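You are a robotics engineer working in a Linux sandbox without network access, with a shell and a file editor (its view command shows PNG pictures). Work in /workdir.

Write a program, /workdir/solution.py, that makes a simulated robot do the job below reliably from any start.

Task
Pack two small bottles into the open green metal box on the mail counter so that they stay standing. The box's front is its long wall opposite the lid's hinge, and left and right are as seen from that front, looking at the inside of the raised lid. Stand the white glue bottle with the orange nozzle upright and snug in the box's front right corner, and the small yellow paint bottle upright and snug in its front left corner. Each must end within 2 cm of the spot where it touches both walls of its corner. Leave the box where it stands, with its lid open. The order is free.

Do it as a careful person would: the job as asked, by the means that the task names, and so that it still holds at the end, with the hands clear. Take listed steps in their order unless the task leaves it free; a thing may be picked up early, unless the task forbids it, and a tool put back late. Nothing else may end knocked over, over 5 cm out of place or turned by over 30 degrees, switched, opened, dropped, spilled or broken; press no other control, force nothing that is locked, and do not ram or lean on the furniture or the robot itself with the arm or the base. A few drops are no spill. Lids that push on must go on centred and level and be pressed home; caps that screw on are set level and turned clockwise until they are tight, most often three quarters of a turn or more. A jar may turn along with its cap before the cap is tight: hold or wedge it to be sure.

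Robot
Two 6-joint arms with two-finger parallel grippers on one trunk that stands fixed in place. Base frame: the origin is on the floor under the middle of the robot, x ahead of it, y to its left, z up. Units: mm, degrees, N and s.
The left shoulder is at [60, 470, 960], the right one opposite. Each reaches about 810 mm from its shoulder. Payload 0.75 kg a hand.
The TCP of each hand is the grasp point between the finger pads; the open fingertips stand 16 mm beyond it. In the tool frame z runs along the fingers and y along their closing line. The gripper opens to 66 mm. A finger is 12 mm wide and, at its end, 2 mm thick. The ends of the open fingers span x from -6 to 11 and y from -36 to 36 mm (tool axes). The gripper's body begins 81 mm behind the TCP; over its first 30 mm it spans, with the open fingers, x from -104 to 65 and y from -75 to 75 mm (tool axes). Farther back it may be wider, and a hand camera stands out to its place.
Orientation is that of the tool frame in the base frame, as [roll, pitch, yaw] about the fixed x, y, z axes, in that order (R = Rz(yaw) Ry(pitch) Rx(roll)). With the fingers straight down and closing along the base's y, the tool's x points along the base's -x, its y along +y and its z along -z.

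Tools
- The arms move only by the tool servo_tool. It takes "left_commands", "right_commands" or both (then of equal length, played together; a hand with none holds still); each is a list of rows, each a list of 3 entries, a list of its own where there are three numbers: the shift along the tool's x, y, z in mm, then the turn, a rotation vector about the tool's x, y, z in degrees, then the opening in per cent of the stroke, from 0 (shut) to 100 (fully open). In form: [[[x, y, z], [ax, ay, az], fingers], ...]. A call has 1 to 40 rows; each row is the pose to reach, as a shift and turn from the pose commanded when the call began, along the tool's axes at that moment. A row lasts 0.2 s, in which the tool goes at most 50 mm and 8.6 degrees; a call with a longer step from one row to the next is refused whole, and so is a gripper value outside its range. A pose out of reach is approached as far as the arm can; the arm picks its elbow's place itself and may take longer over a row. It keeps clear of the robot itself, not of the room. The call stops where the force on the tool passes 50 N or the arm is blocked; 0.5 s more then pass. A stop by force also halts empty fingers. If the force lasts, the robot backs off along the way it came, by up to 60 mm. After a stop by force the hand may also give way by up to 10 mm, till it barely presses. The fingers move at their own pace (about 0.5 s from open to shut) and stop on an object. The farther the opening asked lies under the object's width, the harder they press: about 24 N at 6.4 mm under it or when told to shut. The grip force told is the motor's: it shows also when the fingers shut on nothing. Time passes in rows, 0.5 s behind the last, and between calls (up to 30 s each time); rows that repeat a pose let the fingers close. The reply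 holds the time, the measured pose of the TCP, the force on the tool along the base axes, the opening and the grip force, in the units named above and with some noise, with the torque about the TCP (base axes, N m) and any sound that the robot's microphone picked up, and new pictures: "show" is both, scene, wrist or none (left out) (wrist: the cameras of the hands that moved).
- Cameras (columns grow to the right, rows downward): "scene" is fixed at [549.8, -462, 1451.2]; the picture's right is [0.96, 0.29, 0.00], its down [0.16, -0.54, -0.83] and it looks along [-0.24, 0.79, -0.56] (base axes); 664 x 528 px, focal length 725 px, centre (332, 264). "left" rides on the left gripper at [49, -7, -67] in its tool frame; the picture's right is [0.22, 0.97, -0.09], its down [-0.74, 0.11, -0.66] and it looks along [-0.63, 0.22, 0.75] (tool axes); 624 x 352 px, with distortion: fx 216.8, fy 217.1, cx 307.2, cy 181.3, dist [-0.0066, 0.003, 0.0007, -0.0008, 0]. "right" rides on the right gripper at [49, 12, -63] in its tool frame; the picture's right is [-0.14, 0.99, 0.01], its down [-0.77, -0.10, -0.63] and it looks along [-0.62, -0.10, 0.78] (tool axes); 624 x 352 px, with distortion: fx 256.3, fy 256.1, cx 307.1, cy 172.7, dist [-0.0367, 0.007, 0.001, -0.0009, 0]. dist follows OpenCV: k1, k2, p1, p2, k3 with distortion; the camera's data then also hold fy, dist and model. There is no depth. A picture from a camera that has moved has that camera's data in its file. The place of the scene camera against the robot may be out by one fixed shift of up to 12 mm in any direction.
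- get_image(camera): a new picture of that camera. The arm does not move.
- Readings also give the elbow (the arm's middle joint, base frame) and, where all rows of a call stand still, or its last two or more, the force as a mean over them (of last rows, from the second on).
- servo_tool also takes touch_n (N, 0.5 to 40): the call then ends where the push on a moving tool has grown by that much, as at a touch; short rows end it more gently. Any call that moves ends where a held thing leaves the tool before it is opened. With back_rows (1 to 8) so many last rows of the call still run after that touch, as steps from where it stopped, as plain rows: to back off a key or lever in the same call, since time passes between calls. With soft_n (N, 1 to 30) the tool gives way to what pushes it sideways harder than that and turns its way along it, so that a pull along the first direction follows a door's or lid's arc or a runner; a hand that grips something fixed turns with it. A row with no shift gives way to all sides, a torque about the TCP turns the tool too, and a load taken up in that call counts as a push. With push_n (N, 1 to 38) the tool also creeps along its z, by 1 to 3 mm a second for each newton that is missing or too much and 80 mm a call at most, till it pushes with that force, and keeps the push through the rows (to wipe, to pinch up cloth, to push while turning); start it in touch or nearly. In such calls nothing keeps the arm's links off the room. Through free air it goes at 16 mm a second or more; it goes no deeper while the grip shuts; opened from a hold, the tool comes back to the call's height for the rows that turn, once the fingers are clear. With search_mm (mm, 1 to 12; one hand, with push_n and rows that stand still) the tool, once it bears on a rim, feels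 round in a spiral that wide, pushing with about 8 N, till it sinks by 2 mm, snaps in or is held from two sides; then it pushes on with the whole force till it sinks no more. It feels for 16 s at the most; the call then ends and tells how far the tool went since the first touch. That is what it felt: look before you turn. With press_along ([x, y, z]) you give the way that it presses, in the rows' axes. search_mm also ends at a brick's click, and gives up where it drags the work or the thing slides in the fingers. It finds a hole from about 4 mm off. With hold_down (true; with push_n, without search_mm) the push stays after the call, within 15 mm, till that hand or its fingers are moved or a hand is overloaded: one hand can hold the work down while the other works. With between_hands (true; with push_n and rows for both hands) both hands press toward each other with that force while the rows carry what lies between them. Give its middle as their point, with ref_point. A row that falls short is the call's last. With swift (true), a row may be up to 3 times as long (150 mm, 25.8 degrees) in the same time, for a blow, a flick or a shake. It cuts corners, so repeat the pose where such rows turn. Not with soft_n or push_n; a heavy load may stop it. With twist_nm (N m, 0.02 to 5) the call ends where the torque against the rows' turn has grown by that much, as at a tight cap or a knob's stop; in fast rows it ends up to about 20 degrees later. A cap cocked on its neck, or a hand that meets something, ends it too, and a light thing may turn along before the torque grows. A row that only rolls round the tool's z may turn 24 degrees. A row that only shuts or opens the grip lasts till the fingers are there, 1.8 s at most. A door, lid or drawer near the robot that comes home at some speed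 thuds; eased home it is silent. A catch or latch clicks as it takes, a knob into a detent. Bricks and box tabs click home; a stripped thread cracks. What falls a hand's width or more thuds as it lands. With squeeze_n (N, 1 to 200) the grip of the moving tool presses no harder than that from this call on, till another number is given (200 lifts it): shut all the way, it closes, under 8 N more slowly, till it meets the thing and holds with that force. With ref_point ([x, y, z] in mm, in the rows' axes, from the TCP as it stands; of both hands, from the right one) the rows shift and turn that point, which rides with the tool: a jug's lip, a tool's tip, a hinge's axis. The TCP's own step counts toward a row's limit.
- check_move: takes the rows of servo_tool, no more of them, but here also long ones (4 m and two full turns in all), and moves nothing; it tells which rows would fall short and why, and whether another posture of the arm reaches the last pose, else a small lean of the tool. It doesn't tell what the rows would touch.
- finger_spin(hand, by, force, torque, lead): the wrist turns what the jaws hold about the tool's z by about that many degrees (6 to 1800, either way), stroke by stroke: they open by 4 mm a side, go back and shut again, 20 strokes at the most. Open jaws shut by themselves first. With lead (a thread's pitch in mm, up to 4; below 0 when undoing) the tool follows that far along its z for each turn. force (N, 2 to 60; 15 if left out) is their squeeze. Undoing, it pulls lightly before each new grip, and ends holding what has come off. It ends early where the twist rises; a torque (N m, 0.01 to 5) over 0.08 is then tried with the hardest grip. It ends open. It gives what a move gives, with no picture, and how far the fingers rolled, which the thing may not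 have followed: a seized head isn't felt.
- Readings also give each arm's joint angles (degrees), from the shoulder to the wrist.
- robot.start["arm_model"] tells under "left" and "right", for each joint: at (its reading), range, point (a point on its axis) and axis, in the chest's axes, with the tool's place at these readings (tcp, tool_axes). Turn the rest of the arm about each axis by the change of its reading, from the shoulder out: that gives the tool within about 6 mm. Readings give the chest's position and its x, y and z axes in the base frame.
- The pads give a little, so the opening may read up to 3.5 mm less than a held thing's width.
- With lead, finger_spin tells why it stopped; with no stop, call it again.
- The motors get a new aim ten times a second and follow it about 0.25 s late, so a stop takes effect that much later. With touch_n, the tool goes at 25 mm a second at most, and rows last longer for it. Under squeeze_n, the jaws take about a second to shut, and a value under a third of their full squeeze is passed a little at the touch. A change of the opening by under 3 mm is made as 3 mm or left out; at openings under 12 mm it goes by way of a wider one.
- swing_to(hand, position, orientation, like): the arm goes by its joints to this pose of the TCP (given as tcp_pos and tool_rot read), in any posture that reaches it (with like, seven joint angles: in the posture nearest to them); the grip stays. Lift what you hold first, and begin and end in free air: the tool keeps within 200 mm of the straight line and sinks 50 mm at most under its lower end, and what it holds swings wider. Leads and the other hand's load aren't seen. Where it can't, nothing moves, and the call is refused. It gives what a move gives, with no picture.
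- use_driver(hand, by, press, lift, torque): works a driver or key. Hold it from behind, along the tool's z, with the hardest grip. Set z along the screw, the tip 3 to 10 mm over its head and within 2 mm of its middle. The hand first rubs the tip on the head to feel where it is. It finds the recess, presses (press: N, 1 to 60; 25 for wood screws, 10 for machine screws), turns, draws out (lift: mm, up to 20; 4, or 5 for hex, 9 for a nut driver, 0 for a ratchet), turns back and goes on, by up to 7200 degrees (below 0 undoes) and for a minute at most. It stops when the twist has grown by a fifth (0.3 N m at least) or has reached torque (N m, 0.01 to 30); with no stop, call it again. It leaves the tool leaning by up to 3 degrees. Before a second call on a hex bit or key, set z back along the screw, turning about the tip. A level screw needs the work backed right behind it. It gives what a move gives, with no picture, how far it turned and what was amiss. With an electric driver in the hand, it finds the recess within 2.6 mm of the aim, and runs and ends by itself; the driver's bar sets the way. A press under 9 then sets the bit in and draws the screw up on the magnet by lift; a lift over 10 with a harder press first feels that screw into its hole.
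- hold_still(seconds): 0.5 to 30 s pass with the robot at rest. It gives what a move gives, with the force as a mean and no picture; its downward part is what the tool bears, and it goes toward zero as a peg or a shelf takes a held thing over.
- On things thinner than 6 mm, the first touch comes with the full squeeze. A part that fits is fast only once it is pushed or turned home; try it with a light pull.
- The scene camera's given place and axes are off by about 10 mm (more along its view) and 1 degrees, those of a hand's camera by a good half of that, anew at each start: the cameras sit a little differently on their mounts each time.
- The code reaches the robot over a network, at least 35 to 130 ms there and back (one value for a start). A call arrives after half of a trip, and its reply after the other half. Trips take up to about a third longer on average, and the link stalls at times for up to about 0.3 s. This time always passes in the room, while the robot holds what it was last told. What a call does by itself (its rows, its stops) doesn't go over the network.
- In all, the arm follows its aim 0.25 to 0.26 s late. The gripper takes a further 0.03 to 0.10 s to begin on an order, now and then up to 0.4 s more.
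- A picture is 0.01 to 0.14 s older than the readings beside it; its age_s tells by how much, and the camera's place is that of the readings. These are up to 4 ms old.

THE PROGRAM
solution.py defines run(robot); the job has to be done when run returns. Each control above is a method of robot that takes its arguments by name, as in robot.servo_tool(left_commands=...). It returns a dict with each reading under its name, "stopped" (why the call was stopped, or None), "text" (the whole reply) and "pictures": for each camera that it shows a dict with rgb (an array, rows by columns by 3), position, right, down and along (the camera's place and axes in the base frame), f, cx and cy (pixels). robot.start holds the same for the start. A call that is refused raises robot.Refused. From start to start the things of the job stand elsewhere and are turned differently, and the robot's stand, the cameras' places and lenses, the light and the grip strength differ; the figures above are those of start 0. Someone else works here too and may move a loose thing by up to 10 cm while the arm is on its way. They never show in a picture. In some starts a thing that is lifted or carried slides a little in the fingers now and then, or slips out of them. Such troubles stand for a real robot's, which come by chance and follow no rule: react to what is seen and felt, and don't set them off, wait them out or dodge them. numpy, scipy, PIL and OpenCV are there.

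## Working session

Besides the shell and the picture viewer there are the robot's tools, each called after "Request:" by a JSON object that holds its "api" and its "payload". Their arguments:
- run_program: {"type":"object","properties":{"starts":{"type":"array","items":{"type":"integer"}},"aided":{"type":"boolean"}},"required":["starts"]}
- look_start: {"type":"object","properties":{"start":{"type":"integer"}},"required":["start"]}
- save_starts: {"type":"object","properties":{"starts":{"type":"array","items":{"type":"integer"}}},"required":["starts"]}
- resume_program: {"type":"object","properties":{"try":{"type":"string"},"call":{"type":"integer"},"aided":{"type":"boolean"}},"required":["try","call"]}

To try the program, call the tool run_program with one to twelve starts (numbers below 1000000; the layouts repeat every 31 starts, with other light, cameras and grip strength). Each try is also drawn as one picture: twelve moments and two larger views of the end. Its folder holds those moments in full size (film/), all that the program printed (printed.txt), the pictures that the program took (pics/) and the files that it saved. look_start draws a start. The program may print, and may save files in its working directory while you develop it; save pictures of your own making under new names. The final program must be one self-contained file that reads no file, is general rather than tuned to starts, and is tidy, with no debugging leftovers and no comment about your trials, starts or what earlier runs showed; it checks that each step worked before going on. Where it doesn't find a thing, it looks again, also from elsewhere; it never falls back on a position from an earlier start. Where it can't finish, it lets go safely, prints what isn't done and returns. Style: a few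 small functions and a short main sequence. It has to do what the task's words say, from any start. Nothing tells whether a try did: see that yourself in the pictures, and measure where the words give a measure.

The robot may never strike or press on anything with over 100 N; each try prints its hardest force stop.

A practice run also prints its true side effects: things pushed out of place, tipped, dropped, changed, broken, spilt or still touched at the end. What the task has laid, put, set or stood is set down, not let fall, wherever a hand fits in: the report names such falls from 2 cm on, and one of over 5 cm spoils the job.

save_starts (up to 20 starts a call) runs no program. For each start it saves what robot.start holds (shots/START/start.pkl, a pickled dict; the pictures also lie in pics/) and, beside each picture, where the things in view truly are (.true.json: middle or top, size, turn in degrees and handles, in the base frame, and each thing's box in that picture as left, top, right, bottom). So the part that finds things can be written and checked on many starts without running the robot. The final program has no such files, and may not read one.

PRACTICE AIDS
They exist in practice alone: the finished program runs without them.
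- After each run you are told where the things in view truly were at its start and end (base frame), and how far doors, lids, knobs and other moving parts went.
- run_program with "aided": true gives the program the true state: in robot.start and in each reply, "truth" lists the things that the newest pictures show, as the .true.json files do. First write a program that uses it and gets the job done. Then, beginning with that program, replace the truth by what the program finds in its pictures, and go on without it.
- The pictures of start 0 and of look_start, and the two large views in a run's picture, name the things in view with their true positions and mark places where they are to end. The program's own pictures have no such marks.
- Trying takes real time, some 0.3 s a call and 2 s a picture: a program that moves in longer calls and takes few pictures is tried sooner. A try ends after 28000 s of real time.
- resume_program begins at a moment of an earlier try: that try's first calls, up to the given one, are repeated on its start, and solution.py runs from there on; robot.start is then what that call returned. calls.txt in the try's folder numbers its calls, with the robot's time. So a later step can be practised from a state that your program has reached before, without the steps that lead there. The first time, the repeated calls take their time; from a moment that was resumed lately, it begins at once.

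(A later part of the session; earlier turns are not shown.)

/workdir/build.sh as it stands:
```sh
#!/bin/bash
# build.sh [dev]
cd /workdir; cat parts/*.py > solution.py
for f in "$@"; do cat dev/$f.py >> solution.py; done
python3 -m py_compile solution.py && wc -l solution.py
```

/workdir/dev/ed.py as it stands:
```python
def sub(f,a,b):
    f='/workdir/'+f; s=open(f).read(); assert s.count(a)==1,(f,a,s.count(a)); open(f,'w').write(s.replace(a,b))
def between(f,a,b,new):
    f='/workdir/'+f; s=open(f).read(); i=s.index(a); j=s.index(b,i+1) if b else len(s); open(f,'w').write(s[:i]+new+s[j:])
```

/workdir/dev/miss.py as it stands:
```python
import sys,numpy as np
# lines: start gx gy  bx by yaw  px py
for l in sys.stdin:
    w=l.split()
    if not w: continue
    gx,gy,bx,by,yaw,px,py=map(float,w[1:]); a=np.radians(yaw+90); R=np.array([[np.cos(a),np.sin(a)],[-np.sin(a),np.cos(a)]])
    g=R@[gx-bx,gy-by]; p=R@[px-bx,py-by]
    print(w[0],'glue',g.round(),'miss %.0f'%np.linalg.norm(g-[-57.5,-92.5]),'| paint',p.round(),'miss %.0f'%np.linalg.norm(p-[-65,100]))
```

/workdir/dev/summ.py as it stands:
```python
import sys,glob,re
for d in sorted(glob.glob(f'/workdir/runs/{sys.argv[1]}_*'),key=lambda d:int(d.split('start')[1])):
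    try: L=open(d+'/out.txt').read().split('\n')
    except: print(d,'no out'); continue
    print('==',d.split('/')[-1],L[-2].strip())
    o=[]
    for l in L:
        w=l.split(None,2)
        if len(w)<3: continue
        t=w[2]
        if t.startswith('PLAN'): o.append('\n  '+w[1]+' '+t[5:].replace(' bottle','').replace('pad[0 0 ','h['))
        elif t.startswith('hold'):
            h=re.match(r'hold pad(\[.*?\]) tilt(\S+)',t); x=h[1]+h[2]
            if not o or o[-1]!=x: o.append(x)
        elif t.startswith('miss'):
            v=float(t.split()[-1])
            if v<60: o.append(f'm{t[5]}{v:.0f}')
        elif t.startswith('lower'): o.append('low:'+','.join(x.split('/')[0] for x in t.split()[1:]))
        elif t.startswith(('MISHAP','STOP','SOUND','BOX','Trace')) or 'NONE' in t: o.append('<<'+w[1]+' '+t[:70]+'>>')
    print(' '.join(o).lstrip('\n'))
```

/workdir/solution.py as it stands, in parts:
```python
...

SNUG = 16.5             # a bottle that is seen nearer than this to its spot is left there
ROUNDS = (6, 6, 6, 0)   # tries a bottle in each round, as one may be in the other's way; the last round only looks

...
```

Request:
{"api": "run_program", "payload": {"starts": [212,213,214,215,216,217,218,219,220,221,222,223], "aided": true}}

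```text
start 212: the program ran to its end; ended at 213 s after 151 calls; force stops 0; side effects: none; picture: runs/036_start212/film.png
truly, at the start (base frame, mm): 
truly, at the end (base frame, mm): glue bottle middle [524.0, 99.0, 924.0], turned -61.0 degrees; cash box inside top [579.0, 176.0, 854.0], turned -91.0 degrees; acrylic paint bottle middle [524.0, 272.0, 903.0], turned 112.0 degrees; outgoing parcel middle [596.0, 625.0, 896.0], turned -87.0 degrees; label maker switch middle [570.0, -383.0, 883.0], slid to 0.0 (shut 0.0, open 16.0); label maker C key middle [587.0, -415.0, 879.0], slid to -0.0 (shut 0.0, open 3.0); label maker X key middle [588.0, -397.0, 879.0], slid to -0.0 (shut 0.0, open 3.0)
truly, parts that move: label maker print key slides from 0 (shut) to 3 (open) mm: -0 at the start, -0 to -0 on the way, -0 at the end; label maker clear key slides from 0 (shut) to 3 (open) mm: -0 at the start, -0 to -0 on the way, -0 at the end; label maker M key slides from 0 (shut) to 3 (open) mm: -0 at the start, -0 to -0 on the way, -0 at the end; label maker N key slides from 0 (shut) to 3 (open) mm: -0 at the start, -0 to -0 on the way, -0 at the end; label maker L key slides from 0 (shut) to 3 (open) mm: -0 at the start, -0 to -0 on the way, -0 at the end; label maker K key slides from 0 (shut) to 3 (open) mm: -0 at the start, -0 to -0 on the way, -0 at the end; label maker P key slides from 0 (shut) to 3 (open) mm: -0 at the start, -0 to -0 on the way, -0 at the end; label maker O key slides from 0 (shut) to 3 (open) mm: -0 at the start, -0 to -0 on the way, -0 at the end

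start 213: the program ran to its end; ended at 211 s after 149 calls; force stops 0; side effects: none; picture: runs/036_start213/film.png
truly, at the start (base frame, mm): glue bottle middle [584.0, 13.0, 926.0], turned 99.0 degrees; cash box inside top [596.0, 214.0, 859.0], turned -93.0 degrees; acrylic paint bottle middle [570.0, -77.0, 905.0], turned -13.0 degrees; cash box middle [596.0, 214.0, 891.0], turned -93.0 degrees; label maker switch middle [528.0, -347.0, 889.0], slid to 0.0 (shut 0.0, open 16.0); label maker Z key middle [546.0, -343.0, 884.0], slid to -0.0 (shut 0.0, open 3.0); cash box lid middle [709.0, 208.0, 1010.0], turned to 105.0 degrees (shut 0.0, open 105.0); label maker A key middle [566.0, -337.0, 884.0], slid to -0.0 (shut 0.0, open 3.0); label maker X key middle [546.0, -361.0, 884.0], slid to -0.0 (shut 0.0, open 3.0); label maker S key middle [566.0, -355.0, 884.0], slid to -0.0 (shut 0.0, open 3.0); label maker Q key middle [586.0, -331.0, 884.0], slid to -0.0 (shut 0.0, open 3.0); label maker C key middle [546.0, -378.0, 884.0], slid to -0.0 (shut 0.0, open 3.0); label maker W key middle [586.0, -349.0, 884.0], slid to -0.0 (shut 0.0, open 3.0); label maker D key middle [566.0, -372.0, 884.0], slid to -0.0 (shut 0.0, open 3.0); tape roll middle [604.0, 427.0, 868.0], turned -103.0 degrees; label maker V key middle [546.0, -396.0, 884.0], slid to -0.0 (shut 0.0, open 3.0)
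truly, at the end (base frame, mm): glue bottle middle [540.0, 125.0, 929.0], turned 102.0 degrees; cash box inside top [596.0, 214.0, 859.0], turned -93.0 degrees; acrylic paint bottle middle [539.0, 313.0, 908.0], turned 28.0 degrees; label maker switch middle [528.0, -347.0, 889.0], slid to 0.0 (shut 0.0, open 16.0); label maker C key middle [546.0, -378.0, 884.0], slid to -0.0 (shut 0.0, open 3.0); label maker X key middle [546.0, -361.0, 884.0], slid to -0.0 (shut 0.0, open 3.0); label maker Z key middle [546.0, -343.0, 884.0], slid to -0.0 (shut 0.0, open 3.0); label maker S key middle [566.0, -355.0, 884.0], slid to -0.0 (shut 0.0, open 3.0); label maker A key middle [566.0, -337.0, 884.0], slid to -0.0 (shut 0.0, open 3.0); tape roll middle [604.0, 427.0, 868.0], turned -103.0 degrees; label maker middle [589.0, -410.0, 878.0], turned -90.0 degrees
truly, parts that move: label maker switch slides from 0 (shut) to 16 (open) mm: 0 at the start, 0 to 0 on the way, 0 at the end; label maker Z key slides from 0 (shut) to 3 (open) mm: -0 at the start, -0 to -0 on the way, -0 at the end; cash box lid turns from 0 (shut) to 105 (open) degrees: 105 at the start, 105 to 105 on the way, 105 at the end; label maker A key slides from 0 (shut) to 3 (open) mm: -0 at the start, -0 to -0 on the way, -0 at the end; label maker X key slides from 0 (shut) to 3 (open) mm: -0 at the start, -0 to -0 on the way, -0 at the end; label maker S key slides from 0 (shut) to 3 (open) mm: -0 at the start, -0 to -0 on the way, -0 at the end; label maker Q key slides from 0 (shut) to 3 (open) mm: -0 at the start, -0 to -0 on the way, -0 at the end; label maker C key slides from 0 (shut) to 3 (open) mm: -0 at the start, -0 to -0 on the way, -0 at the end

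start 214: the program ran to its end; ended at 206 s after 144 calls; force stops 0; side effects: none; picture: runs/036_start214/film.png
truly, at the start (base frame, mm): glue bottle middle [632.0, -118.0, 924.0], turned 174.0 degrees; cash box inside top [622.0, 93.0, 857.0], turned -96.0 degrees; acrylic paint bottle middle [605.0, -212.0, 903.0], turned 159.0 degrees; cash box middle [622.0, 93.0, 889.0], turned -96.0 degrees; label maker switch middle [577.0, -438.0, 886.0], slid to 0.0 (shut 0.0, open 16.0); label maker Z key middle [595.0, -442.0, 881.0], slid to -0.0 (shut 0.0, open 3.0)
truly, at the end (base frame, mm): glue bottle middle [562.0, 12.0, 927.0], turned 179.0 degrees; cash box inside top [622.0, 93.0, 857.0], turned -96.0 degrees; acrylic paint bottle middle [577.0, 191.0, 906.0], turned -165.0 degrees; label maker print key middle [533.0, -574.0, 881.0], slid to -0.0 (shut 0.0, open 3.0); label maker clear key middle [541.0, -557.0, 881.0], slid to -0.0 (shut 0.0, open 3.0); label maker M key middle [553.0, -538.0, 881.0], slid to -0.0 (shut 0.0, open 3.0); label maker N key middle [560.0, -522.0, 881.0], slid to -0.0 (shut 0.0, open 3.0); label maker L key middle [559.0, -573.0, 881.0], slid to -0.0 (shut 0.0, open 3.0); label maker K key middle [566.0, -556.0, 881.0], slid to -0.0 (shut 0.0, open 3.0); label maker B key middle [567.0, -506.0, 881.0], slid to -0.0 (shut 0.0, open 3.0); label maker J key middle [573.0, -540.0, 881.0], slid to -0.0 (shut 0.0, open 3.0); label maker V key middle [574.0, -490.0, 881.0], slid to -0.0 (shut 0.0, open 3.0); label maker P key middle [573.0, -591.0, 881.0], slid to -0.0 (shut 0.0, open 3.0); label maker H key middle [580.0, -524.0, 881.0], slid to -0.0 (shut 0.0, open 3.0); label maker O key middle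 [580.0, -575.0, 881.0], slid to -0.0 (shut 0.0, open 3.0); label maker C key middle [581.0, -474.0, 881.0], slid to -0.0 (shut 0.0, open 3.0)
truly, parts that move: label maker switch slides from 0 (shut) to 16 (open) mm: 0 at the start, 0 to 0 on the way, 0 at the end; label maker Z key slides from 0 (shut) to 3 (open) mm: -0 at the start, -0 to -0 on the way, -0 at the end; label maker print key slides from 0 (shut) to 3 (open) mm: -0 at the start, -0 to -0 on the way, -0 at the end; label maker clear key slides from 0 (shut) to 3 (open) mm: -0 at the start, -0 to -0 on the way, -0 at the end; label maker M key slides from 0 (shut) to 3 (open) mm: -0 at the start, -0 to -0 on the way, -0 at the end; label maker L key slides from 0 (shut) to 3 (open) mm: -0 at the start, -0 to -0 on the way, -0 at the end; label maker N key slides from 0 (shut) to 3 (open) mm: -0 at the start, -0 to -0 on the way, -0 at the end; label maker K key slides from 0 (shut) to 3 (open) mm: -0 at the start, -0 to -0 on the way, -0 at the end

start 215: the program ran to its end; ended at 260 s after 186 calls; force stops 0; side effects: none; picture: runs/036_start215/film.png
truly, at the start (base frame, mm): glue bottle middle [595.0, -41.0, 927.0], turned 74.0 degrees; cash box inside top [594.0, 189.0, 860.0], turned -93.0 degrees; acrylic paint bottle middle [569.0, -130.0, 906.0], turned -63.0 degrees; label maker switch middle [548.0, -348.0, 889.0], slid to 0.0 (shut 0.0, open 16.0); cash box middle [594.0, 189.0, 892.0], turned -93.0 degrees; label maker Z key middle [567.0, -347.0, 884.0], slid to -0.0 (shut 0.0, open 3.0); label maker X key middle [564.0, -364.0, 884.0], slid to -0.0 (shut 0.0, open 3.0); label maker A key middle [587.0, -343.0, 884.0], slid to -0.0 (shut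 0.0, open 3.0); label maker C key middle [562.0, -381.0, 884.0], slid to -0.0 (shut 0.0, open 3.0); label maker S key middle [585.0, -361.0, 884.0], slid to -0.0 (shut 0.0, open 3.0); label maker Q key middle [608.0, -340.0, 884.0], slid to -0.0 (shut 0.0, open 3.0); label maker V key middle [559.0, -399.0, 884.0], slid to -0.0 (shut 0.0, open 3.0); label maker D key middle [583.0, -378.0, 884.0], slid to -0.0 (shut 0.0, open 3.0); label maker W key middle [606.0, -358.0, 884.0], slid to -0.0 (shut 0.0, open 3.0); label maker F key middle [580.0, -395.0, 884.0], slid to -0.0 (shut 0.0, open 3.0); label maker B key middle [557.0, -416.0, 884.0], slid to -0.0 (shut 0.0, open 3.0)
truly, at the end (base frame, mm): glue bottle middle [539.0, 104.0, 930.0], turned 81.0 degrees; cash box inside top [594.0, 189.0, 860.0], turned -93.0 degrees; acrylic paint bottle middle [541.0, 289.0, 909.0], turned -32.0 degrees; label maker print key middle [543.0, -491.0, 884.0], slid to -0.0 (shut 0.0, open 3.0); label maker clear key middle [546.0, -472.0, 884.0], slid to -0.0 (shut 0.0, open 3.0); label maker M key middle [552.0, -451.0, 884.0], slid to -0.0 (shut 0.0, open 3.0); label maker L key middle [568.0, -482.0, 884.0], slid to -0.0 (shut 0.0, open 3.0); label maker N key middle [555.0, -433.0, 884.0], slid to -0.0 (shut 0.0, open 3.0); label maker K key middle [570.0, -465.0, 884.0], slid to -0.0 (shut 0.0, open 3.0); label maker B key middle [557.0, -416.0, 884.0], slid to -0.0 (shut 0.0, open 3.0); label maker J key middle [573.0, -447.0, 884.0], slid to -0.0 (shut 0.0, open 3.0); label maker P key middle [586.0, -496.0, 884.0], slid to -0.0 (shut 0.0, open 3.0); label maker V key middle [559.0, -399.0, 884.0], slid to -0.0 (shut 0.0, open 3.0); label maker O key middle [589.0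, -479.0, 884.0], slid to -0.0 (shut 0.0, open 3.0); label maker H key middle [575.0, -430.0, 884.0], slid to -0.0 (shut 0.0, open 3.0); label maker I key middle [591.0, -462.0, 884.0], slid to -0.0 (shut 0.0, open 3.0)
truly, parts that move: label maker switch slides from 0 (shut) to 16 (open) mm: 0 at the start, 0 to 0 on the way, 0 at the end; label maker Z key slides from 0 (shut) to 3 (open) mm: -0 at the start, -0 to -0 on the way, -0 at the end; label maker X key slides from 0 (shut) to 3 (open) mm: -0 at the start, -0 to -0 on the way, -0 at the end; label maker A key slides from 0 (shut) to 3 (open) mm: -0 at the start, -0 to -0 on the way, -0 at the end; label maker C key slides from 0 (shut) to 3 (open) mm: -0 at the start, -0 to -0 on the way, -0 at the end; label maker S key slides from 0 (shut) to 3 (open) mm: -0 at the start, -0 to -0 on the way, -0 at the end; label maker Q key slides from 0 (shut) to 3 (open) mm: -0 at the start, -0 to -0 on the way, -0 at the end; label maker V key slides from 0 (shut) to 3 (open) mm: -0 at the start, -0 to -0 on the way, -0 at the end

start 216: the program ran to its end; ended at 205 s after 145 calls; force stops 0; side effects: none; picture: runs/036_start216/film.png
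truly, at the start (base frame, mm): glue bottle middle [573.0, -89.0, 927.0], turned 132.0 degrees; cash box inside top [581.0, 137.0, 860.0], turned -96.0 degrees; acrylic paint bottle middle [537.0, -154.0, 906.0], turned -51.0 degrees; invoice middle [546.0, -734.0, 857.0], its own corners [[423.0, -862.0, 857.0], [638.0, -885.0, 857.0], [668.0, -607.0, 857.0], [453.0, -584.0, 857.0]], 100% lying open; label maker print key middle [485.0, -530.0, 884.0], slid to -0.0 (shut 0.0, open 3.0); label maker P key middle [526.0, -546.0, 884.0], slid to -0.0 (shut 0.0, open 3.0); label maker clear key middle [493.0, -512.0, 884.0], slid to -0.0 (shut 0.0, open 3.0); label maker L key middle [511.0, -528.0, 884.0], slid to -0.0 (shut 0.0, open 3.0); label maker O key middle [532.0, -529.0, 884.0], slid to -0.0 (shut 0.0, open 3.0); label maker K key middle [518.0, -511.0, 884.0], slid to -0.0 (shut 0.0, open 3.0); label maker M key middle [504.0, -493.0, 884.0], slid to -0.0 (shut 0.0, open 3.0); cash box middle [581.0, 137.0, 892.0], turned -96.0 degrees; label maker I key middle [539.0, -513.0, 884.0], slid to -0.0 (shut 0.0, open 3.0); label maker J key middle [524.0, -495.0, 884.0], slid to -0.0 (shut 0.0, open 3.0); label maker N key middle [510.0, -477.0, 884.0], slid to -0.0 (shut 0.0, open 3.0); label maker U key middle [545.0, -497.0, 884.0], slid to -0.0 (shut 0.0, open 3.0)
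truly, at the end (base frame, mm): glue bottle middle [517.0, 57.0, 930.0], turned 144.0 degrees; cash box inside top [581.0, 137.0, 860.0], turned -96.0 degrees; acrylic paint bottle middle [534.0, 237.0, 909.0], turned -19.0 degrees; label maker print key middle [485.0, -530.0, 884.0], slid to -0.0 (shut 0.0, open 3.0); label maker clear key middle [493.0, -512.0, 884.0], slid to -0.0 (shut 0.0, open 3.0); label maker M key middle [504.0, -493.0, 884.0], slid to -0.0 (shut 0.0, open 3.0); label maker L key middle [511.0, -528.0, 884.0], slid to -0.0 (shut 0.0, open 3.0); label maker N key middle [510.0, -477.0, 884.0], slid to -0.0 (shut 0.0, open 3.0); label maker K key middle [518.0, -511.0, 884.0], slid to -0.0 (shut 0.0, open 3.0); label maker P key middle [526.0, -546.0, 884.0], slid to -0.0 (shut 0.0, open 3.0); label maker J key middle [524.0, -495.0, 884.0], slid to -0.0 (shut 0.0, open 3.0); label maker B key middle [517.0, -461.0, 884.0], slid to -0.0 (shut 0.0, open 3.0); label maker O key middle [532.0, -529.0, 884.0], slid to -0.0 (shut 0.0, open 3.0); label maker H key middle [531.0, -479.0, 884.0], slid to -0.0 (shut 0.0, open 3.0); label maker V key middle [523.0, -444.0, 884.0], slid to -0.0 (shut 0.0, open 3.0); label maker I key middle [539.0, -513.0, 884.0], slid to -0.0 (shut 0.0, open 3.0)
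truly, parts that move: label maker print key slides from 0 (shut) to 3 (open) mm: -0 at the start, -0 to -0 on the way, -0 at the end; label maker P key slides from 0 (shut) to 3 (open) mm: -0 at the start, -0 to -0 on the way, -0 at the end; label maker clear key slides from 0 (shut) to 3 (open) mm: -0 at the start, -0 to -0 on the way, -0 at the end; label maker L key slides from 0 (shut) to 3 (open) mm: -0 at the start, -0 to -0 on the way, -0 at the end; label maker O key slides from 0 (shut) to 3 (open) mm: -0 at the start, -0 to -0 on the way, -0 at the end; label maker K key slides from 0 (shut) to 3 (open) mm: -0 at the start, -0 to -0 on the way, -0 at the end; label maker M key slides from 0 (shut) to 3 (open) mm: -0 at the start, -0 to -0 on the way, -0 at the end; label maker I key slides from 0 (shut) to 3 (open) mm: -0 at the start, -0 to -0 on the way, -0 at the end

start 217: the program ran to its end; ended at 133 s after 93 calls; force stops 0; side effects: none; picture: runs/036_start217/film.png
truly, at the start (base frame, mm): glue bottle middle [570.0, 72.0, 926.0], turned 0.0 degrees; cash box inside top [516.0, 300.0, 859.0], turned -83.0 degrees; acrylic paint bottle middle [503.0, -16.0, 905.0], turned -46.0 degrees; cash box middle [516.0, 300.0, 891.0], turned -83.0 degrees; cash box lid middle [628.0, 313.0, 1009.0], turned to 105.0 degrees (shut 0.0, open 105.0); label maker switch middle [548.0, -258.0, 888.0], slid to 0.0 (shut 0.0, open 16.0); label maker Z key middle [565.0, -252.0, 883.0], slid to -0.0 (shut 0.0, open 3.0); label maker A key middle [584.0, -244.0, 883.0], slid to -0.0 (shut 0.0, open 3.0); label maker Q key middle [603.0, -235.0, 883.0], slid to -0.0 (shut 0.0, open 3.0); label maker S key middle [586.0, -261.0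, 883.0], slid to -0.0 (shut 0.0, open 3.0); sticker pack middle [656.0, -16.0, 857.0], turned -63.0 degrees; tape roll middle [534.0, 548.0, 868.0], turned -39.0 degrees; label maker W key middle [606.0, -253.0, 883.0], slid to -0.0 (shut 0.0, open 3.0); label maker D key middle [589.0, -278.0, 883.0], slid to -0.0 (shut 0.0, open 3.0); label maker E key middle [608.0, -270.0, 883.0], slid to -0.0 (shut 0.0, open 3.0); label maker R key middle [610.0, -287.0, 883.0], slid to -0.0 (shut 0.0, open 3.0)
truly, at the end (base frame, mm): glue bottle middle [477.0, 204.0, 929.0], turned 6.0 degrees; acrylic paint bottle middle [449.0, 386.0, 908.0], turned -11.0 degrees; outgoing parcel middle [471.0, 748.0, 901.0], turned -79.0 degrees; tape roll middle [534.0, 548.0, 868.0], turned -39.0 degrees; label maker print key middle [580.0, -397.0, 883.0], slid to -0.0 (shut 0.0, open 3.0); cash box middle [516.0, 300.0, 891.0], turned -83.0 degrees; label maker clear key middle [578.0, -378.0, 883.0], slid to -0.0 (shut 0.0, open 3.0); label maker M key middle [578.0, -356.0, 883.0], slid to -0.0 (shut 0.0, open 3.0); cash box lid middle [629.0, 313.0, 1009.0], turned to 105.0 degrees (shut 0.0, open 105.0)
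truly, parts that move: cash box lid turns from 0 (shut) to 105 (open) degrees: 105 at the start, 105 to 105 on the way, 105 at the end; label maker switch slides from 0 (shut) to 16 (open) mm: 0 at the start, 0 to 0 on the way, 0 at the end; label maker Z key slides from 0 (shut) to 3 (open) mm: -0 at the start, -0 to -0 on the way, -0 at the end; label maker A key slides from 0 (shut) to 3 (open) mm: -0 at the start, -0 to -0 on the way, -0 at the end; label maker Q key slides from 0 (shut) to 3 (open) mm: -0 at the start, -0 to -0 on the way, -0 at the end; label maker S key slides from 0 (shut) to 3 (open) mm: -0 at the start, -0 to -0 on the way, -0 at the end; label maker W key slides from 0 (shut) to 3 (open) mm: -0 at the start, -0 to -0 on the way, -0 at the end; label maker D key slides from 0 (shut) to 3 (open) mm: -0 at the start, -0 to -0 on the way, -0 at the end

start 218: the program ran to its end; ended at 188 s after 137 calls; force stops 0; side effects: none; picture: runs/036_start218/film.png
truly, at the start (base frame, mm): glue bottle middle [573.0, 30.0, 935.0], turned 18.0 degrees; cash box inside top [547.0, 221.0, 867.0], turned -91.0 degrees; acrylic paint bottle middle [528.0, -107.0, 914.0], turned 20.0 degrees; invoice middle [590.0, -650.0, 865.0], its own corners [[479.0, -788.0, 865.0], [695.0, -792.0, 865.0], [700.0, -513.0, 865.0], [484.0, -509.0, 865.0]], 100% lying open; label maker print key middle [537.0, -488.0, 892.0], slid to -0.0 (shut 0.0, open 3.0); label maker clear key middle [537.0, -469.0, 892.0], slid to -0.0 (shut 0.0, open 3.0); label maker L key middle [560.0, -477.0, 892.0], slid to -0.0 (shut 0.0, open 3.0); label maker P key middle [580.0, -489.0, 892.0], slid to -0.0 (shut 0.0, open 3.0); label maker M key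 middle [541.0, -447.0, 892.0], slid to -0.0 (shut 0.0, open 3.0); label maker K key middle [560.0, -459.0, 892.0], slid to -0.0 (shut 0.0, open 3.0); label maker O key middle [580.0, -471.0, 892.0], slid to -0.0 (shut 0.0, open 3.0); label maker N key middle [541.0, -430.0, 892.0], slid to -0.0 (shut 0.0, open 3.0); label maker J key middle [561.0, -442.0, 892.0], slid to -0.0 (shut 0.0, open 3.0); label maker I key middle [580.0, -454.0, 892.0], slid to -0.0 (shut 0.0, open 3.0); label maker B key middle [541.0, -412.0, 892.0], slid to -0.0 (shut 0.0, open 3.0); label maker H key middle [561.0, -424.0, 892.0], slid to -0.0 (shut 0.0, open 3.0)
truly, at the end (base frame, mm): glue bottle middle [497.0, 130.0, 938.0], turned 18.0 degrees; acrylic paint bottle middle [493.0, 314.0, 917.0], turned 63.0 degrees; label maker clear key middle [537.0, -469.0, 892.0], slid to -0.0 (shut 0.0, open 3.0); label maker M key middle [541.0, -447.0, 892.0], slid to -0.0 (shut 0.0, open 3.0); label maker N key middle [541.0, -430.0, 892.0], slid to -0.0 (shut 0.0, open 3.0); label maker L key middle [560.0, -477.0, 892.0], slid to -0.0 (shut 0.0, open 3.0); label maker B key middle [541.0, -412.0, 892.0], slid to -0.0 (shut 0.0, open 3.0); label maker K key middle [560.0, -459.0, 892.0], slid to -0.0 (shut 0.0, open 3.0); outgoing parcel middle [564.0, 670.0, 910.0], turned -87.0 degrees; label maker J key middle [561.0, -442.0, 892.0], slid to -0.0 (shut 0.0, open 3.0); label maker V key middle [542.0, -395.0, 892.0], slid to -0.0 (shut 0.0, open 3.0); label maker P key middle [580.0, -489.0, 892.0], slid to -0.0 (shut 0.0, open 3.0); label maker H key middle [561.0, -424.0, 892.0], slid to -0.0 (shut 0.0, open 3.0); tape roll middle [553.0, 432.0, 877.0], turned -108.0 degrees; label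 maker O key middle [580.0, -471.0, 892.0], slid to -0.0 (shut 0.0, open 3.0); label maker switch middle [524.0, -346.0, 897.0], slid to 0.0 (shut 0.0, open 16.0)
truly, parts that move: label maker print key slides from 0 (shut) to 3 (open) mm: -0 at the start, -0 to -0 on the way, -0 at the end; label maker clear key slides from 0 (shut) to 3 (open) mm: -0 at the start, -0 to -0 on the way, -0 at the end; label maker L key slides from 0 (shut) to 3 (open) mm: -0 at the start, -0 to -0 on the way, -0 at the end; label maker P key slides from 0 (shut) to 3 (open) mm: -0 at the start, -0 to -0 on the way, -0 at the end; label maker M key slides from 0 (shut) to 3 (open) mm: -0 at the start, -0 to -0 on the way, -0 at the end; label maker K key slides from 0 (shut) to 3 (open) mm: -0 at the start, -0 to -0 on the way, -0 at the end; label maker O key slides from 0 (shut) to 3 (open) mm: -0 at the start, -0 to -0 on the way, -0 at the end; label maker N key slides from 0 (shut) to 3 (open) mm: -0 at the start, -0 to -0 on the way, -0 at the end

start 219: the program ran to its end; ended at 183 s after 132 calls; force stops 0; side effects: none; picture: runs/036_start219/film.png
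truly, at the start (base frame, mm): glue bottle middle [575.0, -7.0, 920.0], turned -14.0 degrees; cash box inside top [540.0, 233.0, 853.0], turned -90.0 degrees; acrylic paint bottle middle [541.0, -87.0, 899.0], turned -126.0 degrees; cash box middle [540.0, 233.0, 885.0], turned -90.0 degrees; cash box lid middle [654.0, 234.0, 1004.0], turned to 105.0 degrees (shut 0.0, open 105.0); tape roll middle [560.0, 468.0, 862.0], turned -127.0 degrees; label maker Z key middle [531.0, -327.0, 878.0], slid to -0.0 (shut 0.0, open 3.0); label maker A key middle [550.0, -319.0, 878.0], slid to -0.0 (shut 0.0, open 3.0); label maker X key middle [533.0, -344.0, 878.0], slid to -0.0 (shut 0.0, open 3.0); label maker Q key middle [569.0, -310.0, 878.0], slid to -0.0 (shut 0.0, open 3.0); label maker S key middle [552.0, -336.0, 878.0], slid to -0.0 (shut 0.0, open 3.0); label maker W key middle [571.0, -328.0, 878.0], slid to -0.0 (shut 0.0, open 3.0); laminator switch middle [804.0, 153.0, 931.0], slid to 0.0 (shut 0.0, open 16.0); label maker D key middle [554.0, -353.0, 878.0], slid to -0.0 (shut 0.0, open 3.0); pouch laminator middle [808.0, 245.0, 888.0], turned -90.0 degrees; sticker pack middle [653.0, -117.0, 852.0], turned -90.0 degrees
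truly, at the end (base frame, mm): glue bottle middle [496.0, 141.0, 923.0], turned -7.0 degrees; cash box inside top [539.0, 233.0, 853.0], turned -89.0 degrees; acrylic paint bottle middle [474.0, 322.0, 902.0], turned -86.0 degrees; outgoing parcel middle [546.0, 683.0, 895.0], turned -86.0 degrees; label maker print key middle [545.0, -472.0, 878.0], slid to -0.0 (shut 0.0, open 3.0); label maker clear key middle [543.0, -453.0, 878.0], slid to -0.0 (shut 0.0, open 3.0); label maker M key middle [543.0, -431.0, 878.0], slid to -0.0 (shut 0.0, open 3.0); label maker N key middle [541.0, -414.0, 878.0], slid to -0.0 (shut 0.0, open 3.0); tape roll middle [560.0, 468.0, 862.0], turned -127.0 degrees; label maker B key middle [539.0, -396.0, 878.0], slid to -0.0 (shut 0.0, open 3.0); label maker L key middle [567.0, -457.0, 878.0], slid to -0.0 (shut 0.0, open 3.0); label maker K key middle [565.0, -440.0, 878.0], slid to -0.0 (shut 0.0, open 3.0); label maker V key middle [537.0, -379.0, 878.0], slid to -0.0 (shut 0.0, open 3.0); label maker J key middle [562.0, -423.0, 878.0], slid to -0.0 (shut 0.0, open 3.0); label maker switch middle [513.0, -333.0, 882.0], slid to 0.0 (shut 0.0, open 16.0); label maker C key middle [535.0, -362.0, 878.0], slid to -0.0 (shut 0.0, open 3.0)
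truly, parts that move: cash box lid turns from 0 (shut) to 105 (open) degrees: 105 at the start, 105 to 105 on the way, 105 at the end; label maker Z key slides from 0 (shut) to 3 (open) mm: -0 at the start, -0 to -0 on the way, -0 at the end; label maker A key slides from 0 (shut) to 3 (open) mm: -0 at the start, -0 to -0 on the way, -0 at the end; label maker X key slides from 0 (shut) to 3 (open) mm: -0 at the start, -0 to -0 on the way, -0 at the end; label maker Q key slides from 0 (shut) to 3 (open) mm: -0 at the start, -0 to -0 on the way, -0 at the end; label maker S key slides from 0 (shut) to 3 (open) mm: -0 at the start, -0 to -0 on the way, -0 at the end; label maker W key slides from 0 (shut) to 3 (open) mm: -0 at the start, -0 to -0 on the way, -0 at the end; laminator switch slides from 0 (shut) to 16 (open) mm: 0 at the start, 0 to 0 on the way, 0 at the end

start 220: the program ran to its end; ended at 212 s after 143 calls; force stops 0; side effects: none; picture: runs/036_start220/film.png
truly, at the start (base frame, mm): glue bottle middle [579.0, -96.0, 931.0], turned -90.0 degrees; cash box inside top [602.0, 134.0, 864.0], turned -97.0 degrees; acrylic paint bottle middle [533.0, -177.0, 910.0], turned 171.0 degrees; label maker print key middle [502.0, -542.0, 888.0], slid to -0.0 (shut 0.0, open 3.0); invoice middle [557.0, -737.0, 861.0], its own corners [[433.0, -862.0, 862.0], [648.0, -888.0, 861.0], [681.0, -611.0, 861.0], [466.0, -585.0, 861.0]], 100% lying open; label maker clear key middle [508.0, -524.0, 888.0], slid to -0.0 (shut 0.0, open 3.0); label maker L key middle [528.0, -538.0, 888.0], slid to -0.0 (shut 0.0, open 3.0); label maker P key middle [543.0, -555.0, 888.0], slid to -0.0 (shut 0.0, open 3.0); label maker K key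 middle [533.0, -521.0, 888.0], slid to -0.0 (shut 0.0, open 3.0); label maker O key middle [549.0, -538.0, 888.0], slid to -0.0 (shut 0.0, open 3.0); label maker M key middle [518.0, -504.0, 888.0], slid to -0.0 (shut 0.0, open 3.0); label maker I key middle [554.0, -521.0, 888.0], slid to -0.0 (shut 0.0, open 3.0); label maker J key middle [539.0, -504.0, 888.0], slid to -0.0 (shut 0.0, open 3.0); label maker N key middle [523.0, -487.0, 888.0], slid to -0.0 (shut 0.0, open 3.0); label maker U key middle [560.0, -505.0, 888.0], slid to -0.0 (shut 0.0, open 3.0); label maker H key middle [544.0, -488.0, 888.0], slid to -0.0 (shut 0.0, open 3.0)
truly, at the end (base frame, mm): glue bottle middle [537.0, 52.0, 934.0], turned -85.0 degrees; cash box inside top [602.0, 134.0, 864.0], turned -97.0 degrees; acrylic paint bottle middle [555.0, 235.0, 913.0], turned -166.0 degrees; label maker print key middle [502.0, -542.0, 888.0], slid to -0.0 (shut 0.0, open 3.0); label maker clear key middle [508.0, -524.0, 888.0], slid to -0.0 (shut 0.0, open 3.0); label maker M key middle [518.0, -504.0, 888.0], slid to -0.0 (shut 0.0, open 3.0); label maker N key middle [523.0, -487.0, 888.0], slid to -0.0 (shut 0.0, open 3.0); label maker L key middle [528.0, -538.0, 888.0], slid to -0.0 (shut 0.0, open 3.0); label maker K key middle [533.0, -521.0, 888.0], slid to -0.0 (shut 0.0, open 3.0); label maker B key middle [529.0, -470.0, 888.0], slid to -0.0 (shut 0.0, open 3.0); label maker J key middle [539.0, -504.0, 888.0], slid to -0.0 (shut 0.0, open 3.0); label maker P key middle [543.0, -555.0, 888.0], slid to -0.0 (shut 0.0, open 3.0); label maker V key middle [534.0, -454.0, 888.0], slid to -0.0 (shut 0.0, open 3.0); label maker H key middle [544.0, -488.0, 888.0], slid to -0.0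 (shut 0.0, open 3.0); label maker O key middle [549.0, -538.0, 888.0], slid to -0.0 (shut 0.0, open 3.0); label maker I key middle [554.0, -521.0, 888.0], slid to -0.0 (shut 0.0, open 3.0)
truly, parts that move: label maker print key slides from 0 (shut) to 3 (open) mm: -0 at the start, -0 to -0 on the way, -0 at the end; label maker clear key slides from 0 (shut) to 3 (open) mm: -0 at the start, -0 to -0 on the way, -0 at the end; label maker L key slides from 0 (shut) to 3 (open) mm: -0 at the start, -0 to -0 on the way, -0 at the end; label maker P key slides from 0 (shut) to 3 (open) mm: -0 at the start, -0 to -0 on the way, -0 at the end; label maker K key slides from 0 (shut) to 3 (open) mm: -0 at the start, -0 to -0 on the way, -0 at the end; label maker O key slides from 0 (shut) to 3 (open) mm: -0 at the start, -0 to -0 on the way, -0 at the end; label maker M key slides from 0 (shut) to 3 (open) mm: -0 at the start, -0 to -0 on the way, -0 at the end; label maker I key slides from 0 (shut) to 3 (open) mm: -0 at the start, -0 to -0 on the way, -0 at the end

start 221: the program ran to its end; ended at 200 s after 135 calls; force stops 0; side effects: none; picture: runs/036_start221/film.png
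truly, at the start (base frame, mm): glue bottle middle [611.0, -147.0, 937.0], turned -46.0 degrees; cash box inside top [586.0, 86.0, 869.0], turned -90.0 degrees; acrylic paint bottle middle [586.0, -249.0, 916.0], turned -164.0 degrees; cash box middle [586.0, 86.0, 902.0], turned -90.0 degrees; cash box lid middle [699.0, 86.0, 1020.0], turned to 105.0 degrees (shut 0.0, open 105.0)
truly, at the end (base frame, mm): glue bottle middle [535.0, 2.0, 940.0], turned -34.0 degrees; cash box inside top [586.0, 86.0, 869.0], turned -90.0 degrees; acrylic paint bottle middle [528.0, 180.0, 919.0], turned -140.0 degrees; label maker switch middle [578.0, -483.0, 899.0], slid to 0.0 (shut 0.0, open 16.0); label maker Z key middle [595.0, -475.0, 894.0], slid to -0.0 (shut 0.0, open 3.0); label maker X key middle [598.0, -493.0, 894.0], slid to -0.0 (shut 0.0, open 3.0); label maker C key middle [602.0, -510.0, 894.0], slid to -0.0 (shut 0.0, open 3.0); label maker V key middle [605.0, -527.0, 894.0], slid to -0.0 (shut 0.0, open 3.0); label maker B key middle [609.0, -544.0, 894.0], slid to -0.0 (shut 0.0, open 3.0); label maker N key middle [612.0, -561.0, 894.0], slid to -0.0 (shut 0.0, open 3.0); label maker M key middle [616.0, -578.0, 894.0], slid to -0.0 (shut 0.0, open 3.0); label maker A key middle [613.0, -466.0, 894.0], slid to -0.0 (shut 0.0, open 3.0); label maker S key middle [617.0, -483.0, 894.0], slid to -0.0 (shut 0.0, open 3.0); label maker D key middle [620.0, -500.0, 894.0], slid to -0.0 (shut 0.0, open 3.0); label maker clear key middle [617.0, -601.0, 894.0], slid to -0.0 (shut 0.0, open 3.0); label maker F key middle [624.0, -517.0, 894.0], slid to -0.0 (shut 0.0, open 3.0)
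truly, parts that move: cash box lid turns from 0 (shut) to 105 (open) degrees: 105 at the start, 105 to 105 on the way, 105 at the end; label maker A key slides from 0 (shut) to 3 (open) mm: -0 at the start, -0 to -0 on the way, -0 at the end; label maker switch slides from 0 (shut) to 16 (open) mm: 0 at the start, 0 to 0 on the way, 0 at the end; label maker Q key slides from 0 (shut) to 3 (open) mm: -0 at the start, -0 to -0 on the way, -0 at the end; label maker Z key slides from 0 (shut) to 3 (open) mm: -0 at the start, -0 to -0 on the way, -0 at the end; label maker S key slides from 0 (shut) to 3 (open) mm: -0 at the start, -0 to -0 on the way, -0 at the end; label maker W key slides from 0 (shut) to 3 (open) mm: -0 at the start, -0 to -0 on the way, -0 at the end; label maker X key slides from 0 (shut) to 3 (open) mm: -0 at the start, -0 to -0 on the way, -0 at the end

start 222: the program ran to its end; ended at 183 s after 130 calls; force stops 0; side effects: none; picture: runs/036_start222/film.png
truly, at the start (base frame, mm): glue bottle middle [590.0, 24.0, 921.0], turned -97.0 degrees; cash box inside top [539.0, 235.0, 854.0], turned -87.0 degrees; acrylic paint bottle middle [549.0, -88.0, 900.0], turned 134.0 degrees; cash box middle [539.0, 235.0, 886.0], turned -87.0 degrees; cash box lid middle [653.0, 240.0, 1005.0], turned to 105.0 degrees (shut 0.0, open 105.0); tape roll middle [523.0, 447.0, 863.0], turned -82.0 degrees; label maker Z key middle [587.0, -319.0, 879.0], slid to -0.0 (shut 0.0, open 3.0); sticker pack middle [665.0, -95.0, 853.0], turned -78.0 degrees; label maker A key middle [607.0, -314.0, 879.0], slid to -0.0 (shut 0.0, open 3.0)
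truly, at the end (base frame, mm): glue bottle middle [494.0, 141.0, 924.0], turned -95.0 degrees; cash box inside top [539.0, 235.0, 854.0], turned -87.0 degrees; acrylic paint bottle middle [475.0, 329.0, 903.0], turned 161.0 degrees; outgoing parcel middle [527.0, 685.0, 896.0], turned -83.0 degrees; tape roll middle [523.0, 447.0, 863.0], turned -82.0 degrees; label maker clear key middle [580.0, -446.0, 879.0], slid to -0.0 (shut 0.0, open 3.0); label maker M key middle [583.0, -424.0, 879.0], slid to -0.0 (shut 0.0, open 3.0); label maker N key middle [584.0, -406.0, 879.0], slid to -0.0 (shut 0.0, open 3.0); label maker V key middle [585.0, -371.0, 879.0], slid to -0.0 (shut 0.0, open 3.0)
truly, parts that move: cash box lid turns from 0 (shut) to 105 (open) degrees: 105 at the start, 105 to 105 on the way, 105 at the end; label maker Z key slides from 0 (shut) to 3 (open) mm: -0 at the start, -0 to -0 on the way, -0 at the end; label maker A key slides from 0 (shut) to 3 (open) mm: -0 at the start, -0 to -0 on the way, -0 at the end; sealer arm turns from 0 (shut) to 16 (open) degrees: -0 at the start, -0 to -0 on the way, -0 at the end; label maker Q key slides from 0 (shut) to 3 (open) mm: -0 at the start, -0 to -0 on the way, -0 at the end; laminator switch slides from 0 (shut) to 16 (open) mm: 0 at the start, 0 to 0 on the way, 0 at the end; label maker switch slides from 0 (shut) to 16 (open) mm: 0 at the start, 0 to 0 on the way, 0 at the end; label maker S key slides from 0 (shut) to 3 (open) mm: -0 at the start, -0 to -0 on the way, -0 at the end

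start 223: the program ran to its end; ended at 146 s after 95 calls; force stops 0; side effects: none; picture: runs/036_start223/film.png
truly, at the start (base frame, mm): glue bottle middle [582.0, 50.0, 937.0], turned -82.0 degrees; cash box inside top [565.0, 244.0, 870.0], turned -86.0 degrees; acrylic paint bottle middle [542.0, -64.0, 916.0], turned 35.0 degrees; cash box middle [565.0, 244.0, 902.0], turned -86.0 degrees; cash box lid middle [679.0, 251.0, 1021.0], turned to 105.0 degrees (shut 0.0, open 105.0); label maker A key middle [598.0, -293.0, 895.0], slid to -0.0 (shut 0.0, open 3.0); label maker Q key middle [618.0, -287.0, 895.0], slid to -0.0 (shut 0.0, open 3.0); sticker pack middle [689.0, -97.0, 869.0], turned -85.0 degrees
truly, at the end (base frame, mm): glue bottle middle [523.0, 149.0, 940.0], turned -84.0 degrees; acrylic paint bottle middle [498.0, 330.0, 919.0], turned -42.0 degrees; outgoing parcel middle [542.0, 693.0, 912.0], turned -82.0 degrees; tape roll middle [551.0, 466.0, 879.0], turned 115.0 degrees; label maker N key middle [582.0, -388.0, 895.0], slid to -0.0 (shut 0.0, open 3.0); label maker B key middle [581.0, -370.0, 895.0], slid to -0.0 (shut 0.0, open 3.0); label maker V key middle [581.0, -353.0, 895.0], slid to -0.0 (shut 0.0, open 3.0); label maker H key middle [602.0, -381.0, 895.0], slid to -0.0 (shut 0.0, open 3.0); label maker switch middle [561.0, -305.0, 900.0], slid to 0.0 (shut 0.0, open 16.0); label maker C key middle [580.0, -335.0, 895.0], slid to -0.0 (shut 0.0, open 3.0)
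truly, parts that move: cash box lid turns from 0 (shut) to 105 (open) degrees: 105 at the start, 105 to 105 on the way, 105 at the end; label maker A key slides from 0 (shut) to 3 (open) mm: -0 at the start, -0 to -0 on the way, -0 at the end; label maker Q key slides from 0 (shut) to 3 (open) mm: -0 at the start, -0 to -0 on the way, -0 at the end; label maker M key slides from 0 (shut) to 3 (open) mm: -0 at the start, -0 to -0 on the way, -0 at the end; label maker L key slides from 0 (shut) to 3 (open) mm: -0 at the start, -0 to -0 on the way, -0 at the end; label maker K key slides from 0 (shut) to 3 (open) mm: -0 at the start, -0 to -0 on the way, -0 at the end; label maker P key slides from 0 (shut) to 3 (open) mm: -0 at the start, -0 to -0 on the way, -0 at the end; label maker N key slides from 0 (shut) to 3 (open) mm: -0 at the start, -0 to -0 on the way, -0 at the end
```

```bash
cd /workdir; python3 dev/summ.py 036 | sed -E 's/\[-?[0-9]+ -?[0-9]+ [0-9]+\][0-9]+ //g' | cut -c1-260; python3 dev/miss.py <<E
212 524 99 579 176 -91 524 272
213 540 125 596 214 -93 539 313
214 562 12 622 93 -96 577 191
215 539 104 594 189 -93 541 289
216 517 57 581 137 -96 534 237
217 477 204 516 300 -83 449 386
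218 497 130 547 221 -91 493 314
219 496 141 539 233 -89 474 322
220 537 52 602 134 -97 555 235
221 535 2 586 86 -90 528 180
222 494 141 539 235 -87 475 329
223 523 149 565 244 -86 498 330
E
```

```text
== 036_start212 212.5 c151 end cpu 53
  c10 paint right h[90] tilt45 to [-51 -175 0] low:,0.0,0.1,-0.1 <<c51 see paint NONE 0.64 2>> 
  c57 paint left h[90] tilt40 to [-61 96 2] low:,4.0,1.9 mp9 mp9 
  c100 glue right h[108] tilt60 to [-52 -88 2] low:,0.3,-0.2,0.3 mg28 mg14 mp9 mp9
== 036_start213 211.1 c149 end cpu 49
  c10 paint right h[90] tilt40 to [-51 -265 0] low:,0.7,0.0,0.1 <<c53 see paint NONE 0.08 2>> 
  c57 paint left h[90] tilt45 to [-61 96 2] low:,6.6,0.4 mp4 mp4 
  c100 glue left h[108] tilt50 to [-52 -88 2] low:,1.8,3.4,0.0 <<c141 see paint NONE 0.23 2>> mg6 mg6 <<c143 see paint NONE 0.21 2>> mp5
== 036_start214 206.4 c144 end cpu 46
  c10 paint right h[90] tilt50 to [-51 -86 2] low:,4.1,0.2 
  c55 paint left h[90] tilt45 to [-61 96 2] low:,1.2,3.3,-0.0 mp11 mp11 
  c99 glue right h[108] tilt50 to [-52 -88 2] low:,0.9,0.2,0.1 mg7 mg7 mp12 mp12
== 036_start215 260.4 c186 end cpu 57
  c10 paint right h[90] tilt45 to [-51 -175 0] low:,0.0,0.3,-0.0 
  c56 paint left h[90] tilt40 to [-61 96 2] low:,5.3,0.8 mp6 mp6 
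  c97 glue right h[108] tilt45 to [-42 -205 0] low:,-0.1,-0.2,-0.1 
  c139 glue left h[108] tilt45 to [-52 -88 2] low:,1.6,-0.2,0.3 mg8 mg8 mp6 mp6
== 036_start216 204.7 c145 end cpu 52
  c10 paint right h[90] tilt35 to [-51 -205 0] low:,7.2,-0.0 
  c53 paint left h[90] tilt45 to [-61 96 2] low:,5.2,0.4 <<c91 see paint NONE 0.60 2>> mp12 
  c97 glue right h[108] tilt50 to [-52 -88 2] low:,4.8,0.7 mg5 mg5 mp10 mp10
== 036_start217 132.8 c93 end cpu 35
  c10 paint left h[90] tilt40 to [-61 96 2] low:,4.5,3.1,0.0 mp12 mp12 
  c49 glue left h[108] tilt40 to [-52 -88 2] low:,3.3,0.1 mg7 mg7 mp11 mp11
== 036_start218 188.2 c137 end cpu 51
  c10 paint right h[90] tilt40 to [-51 -205 0] low:,-0.1,0.2,-0.3 
  c51 paint left h[90] tilt35 to [-61 96 2] low:,4.2,0.2 mp12 mp12 
  c89 glue left h[108] tilt45 to [-52 -88 2] <<c94 see paint NONE 0.43 2>> low:,3.6,0.3 <<c129 see paint NONE 0.16 2>> mg9 mg9 <<c131 see paint NONE 0.18 2>> mp12
== 036_start219 182.9 c132 end cpu 46
  c10 paint right h[90] tilt40 to [-51 -235 0] low:,4.8,0.2 
  c53 paint left h[90] tilt35 to [-61 96 2] low:,0.4,-0.1,0.0 mp6 mp6 
  c93 glue left h[108] tilt45 to [-52 -88 2] low:,1.2,0.3,0.8 mg10 mg10 mp5 mp5
== 036_start220 211.5 c143 end cpu 46
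  c10 paint right h[90] tilt40 to [-51 -175 0] low:,3.9,3.9,0.3 
  c55 paint left h[90] tilt45 to [-61 96 2] low:,4.6,2.3,0.3 mp7 mp7 
  c100 glue right h[108] tilt55 to [-52 -88 2] low:,4.2,1.1 mg2 mg2 mp7 mp7
== 036_start221 200.1 c135 end cpu 47
  c10 paint right h[90] tilt45 to [-51 -86 2] low:,1.1,0.1,0.4 
  c54 paint left h[90] tilt40 to [-61 96 2] low:,3.9,0.3 mp9 mp9 
  c92 glue right h[108] tilt45 to [-52 -88 2] low:,1.8,0.1,0.2 mg9 mg9 mp9 mp9
== 036_start222 183.0 c130 end cpu 49
  c10 paint right h[90] tilt40 to [-51 -235 0] low:,4.9,0.1 
  c49 paint left h[90] tilt35 to [-61 96 2] low:,7.4,0.7 mp6 mp6 
  c88 glue left h[108] tilt45 to [-52 -88 2] <<c93 see paint NONE 0.01 2>> low:,2.6,0.4 mg6 mg6 mp6 mp6
== 036_start223 146.1 c95 end cpu 38
  c10 paint left h[90] tilt55 to [-61 96 2] low:,2.9,3.2,0.1 mp7 mp7 
  c54 glue left h[108] tilt45 to [-52 -88 2] <<c60 see paint NONE -0.00 2>> low:,2.2,-0.1 <<c87 see paint NONE 0.37 2>> mg8 mg8 <<c89 see paint NONE 0.38 2>> mp8
212 glue [-54. -78.] miss 15 | paint [-57.  95.] miss 10
213 glue [-51. -92.] miss 6 | paint [-62.  96.] miss 5
214 glue [-51. -87.] miss 8 | paint [-55.  93.] miss 12
215 glue [-50. -88.] miss 8 | paint [-58.  97.] miss 7
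216 glue [-55. -86.] miss 7 | paint [-57.  95.] miss 10
217 glue [-50. -91.] miss 7 | paint [-56.  94.] miss 11
218 glue [-48. -92.] miss 9 | paint [-56.  92.] miss 12
219 glue [-45. -91.] miss 13 | paint [-63.  90.] miss 10
220 glue [-55. -89.] miss 4 | paint [-59.  95.] miss 8
221 glue [-51. -84.] miss 11 | paint [-58.  94.] miss 9
222 glue [-50. -92.] miss 8 | paint [-59.  97.] miss 7
223 glue [-49. -92.] miss 9 | paint [-61.  90.] miss 10
```

```bash
cd /workdir && cat > dev/z.py <<'E'
from ed import *
A,B,C,D,M=['parts/'+x+'.py' for x in ('a_geom','b_vision','c_arm','d_plan','e_main')]
sub(M,'SNUG = 16.5 ','SNUG = 16.0 ')
sub(M,"# tries a bottle in each round, as one may be in the other's way; the last round only looks","# tries for each bottle in turn, as one may block the other; the last round only looks")
E
cd dev && python3 z.py && cd .. && ./build.sh && python3 dev/tidy.py && grep -n -i -E "start [0-9]|trial|debug|open\(|pickle|truth" solution.py; cp -r parts old/parts8; tail -45 solution.py
```

```text
1108 solution.py
long []
big plan_transfer 25
                return carry(job, bottle, spot)
            except Mishap:
                check_hold(job, bottle)
    finally:
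        if arm.opening == 0:
            let_go(arm, bottle)


# ---------------------------------------------------------------- the job

SNUG = 16.0             # a bottle that is seen nearer than this to its spot is left there
ROUNDS = (6, 6, 6, 0)   # tries for each bottle in turn, as one may block the other; the last round only looks


def pack(job, bottle, tries):
    """Move the bottle till it has been set down, and the cameras show it snug, in its corner."""
    doubtful = False
    for tries_left in range(tries, -1, -1):
        try:
            views = locate(job, bottle, doubtful)
            bottle.packed = corner_miss(job, bottle) < SNUG and not bottle.slipped
            if bottle.packed or not tries_left:
                return
            transfer(job, bottle, views)
            doubtful = False
        except Mishap as mishap:
            print(f"Setback with the {bottle.name}: {mishap}")
            if doubtful and isinstance(mishap, Impasse):
                return
            doubtful = not doubtful     # look another way than before


def run(robot):
    job = Job(robot)
    try:
        survey(job)
        for tries, bottle in product(ROUNDS, job.bottles):
            if not bottle.packed:
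                pack(job, bottle, tries)
        park(job.arm)
    except Mishap as mishap:
        print(f"Stopped: {mishap}")
    for bottle in job.bottles:
        if not bottle.packed:
            print(f"Not done: the {bottle.name} is not seen standing in its corner.")
```

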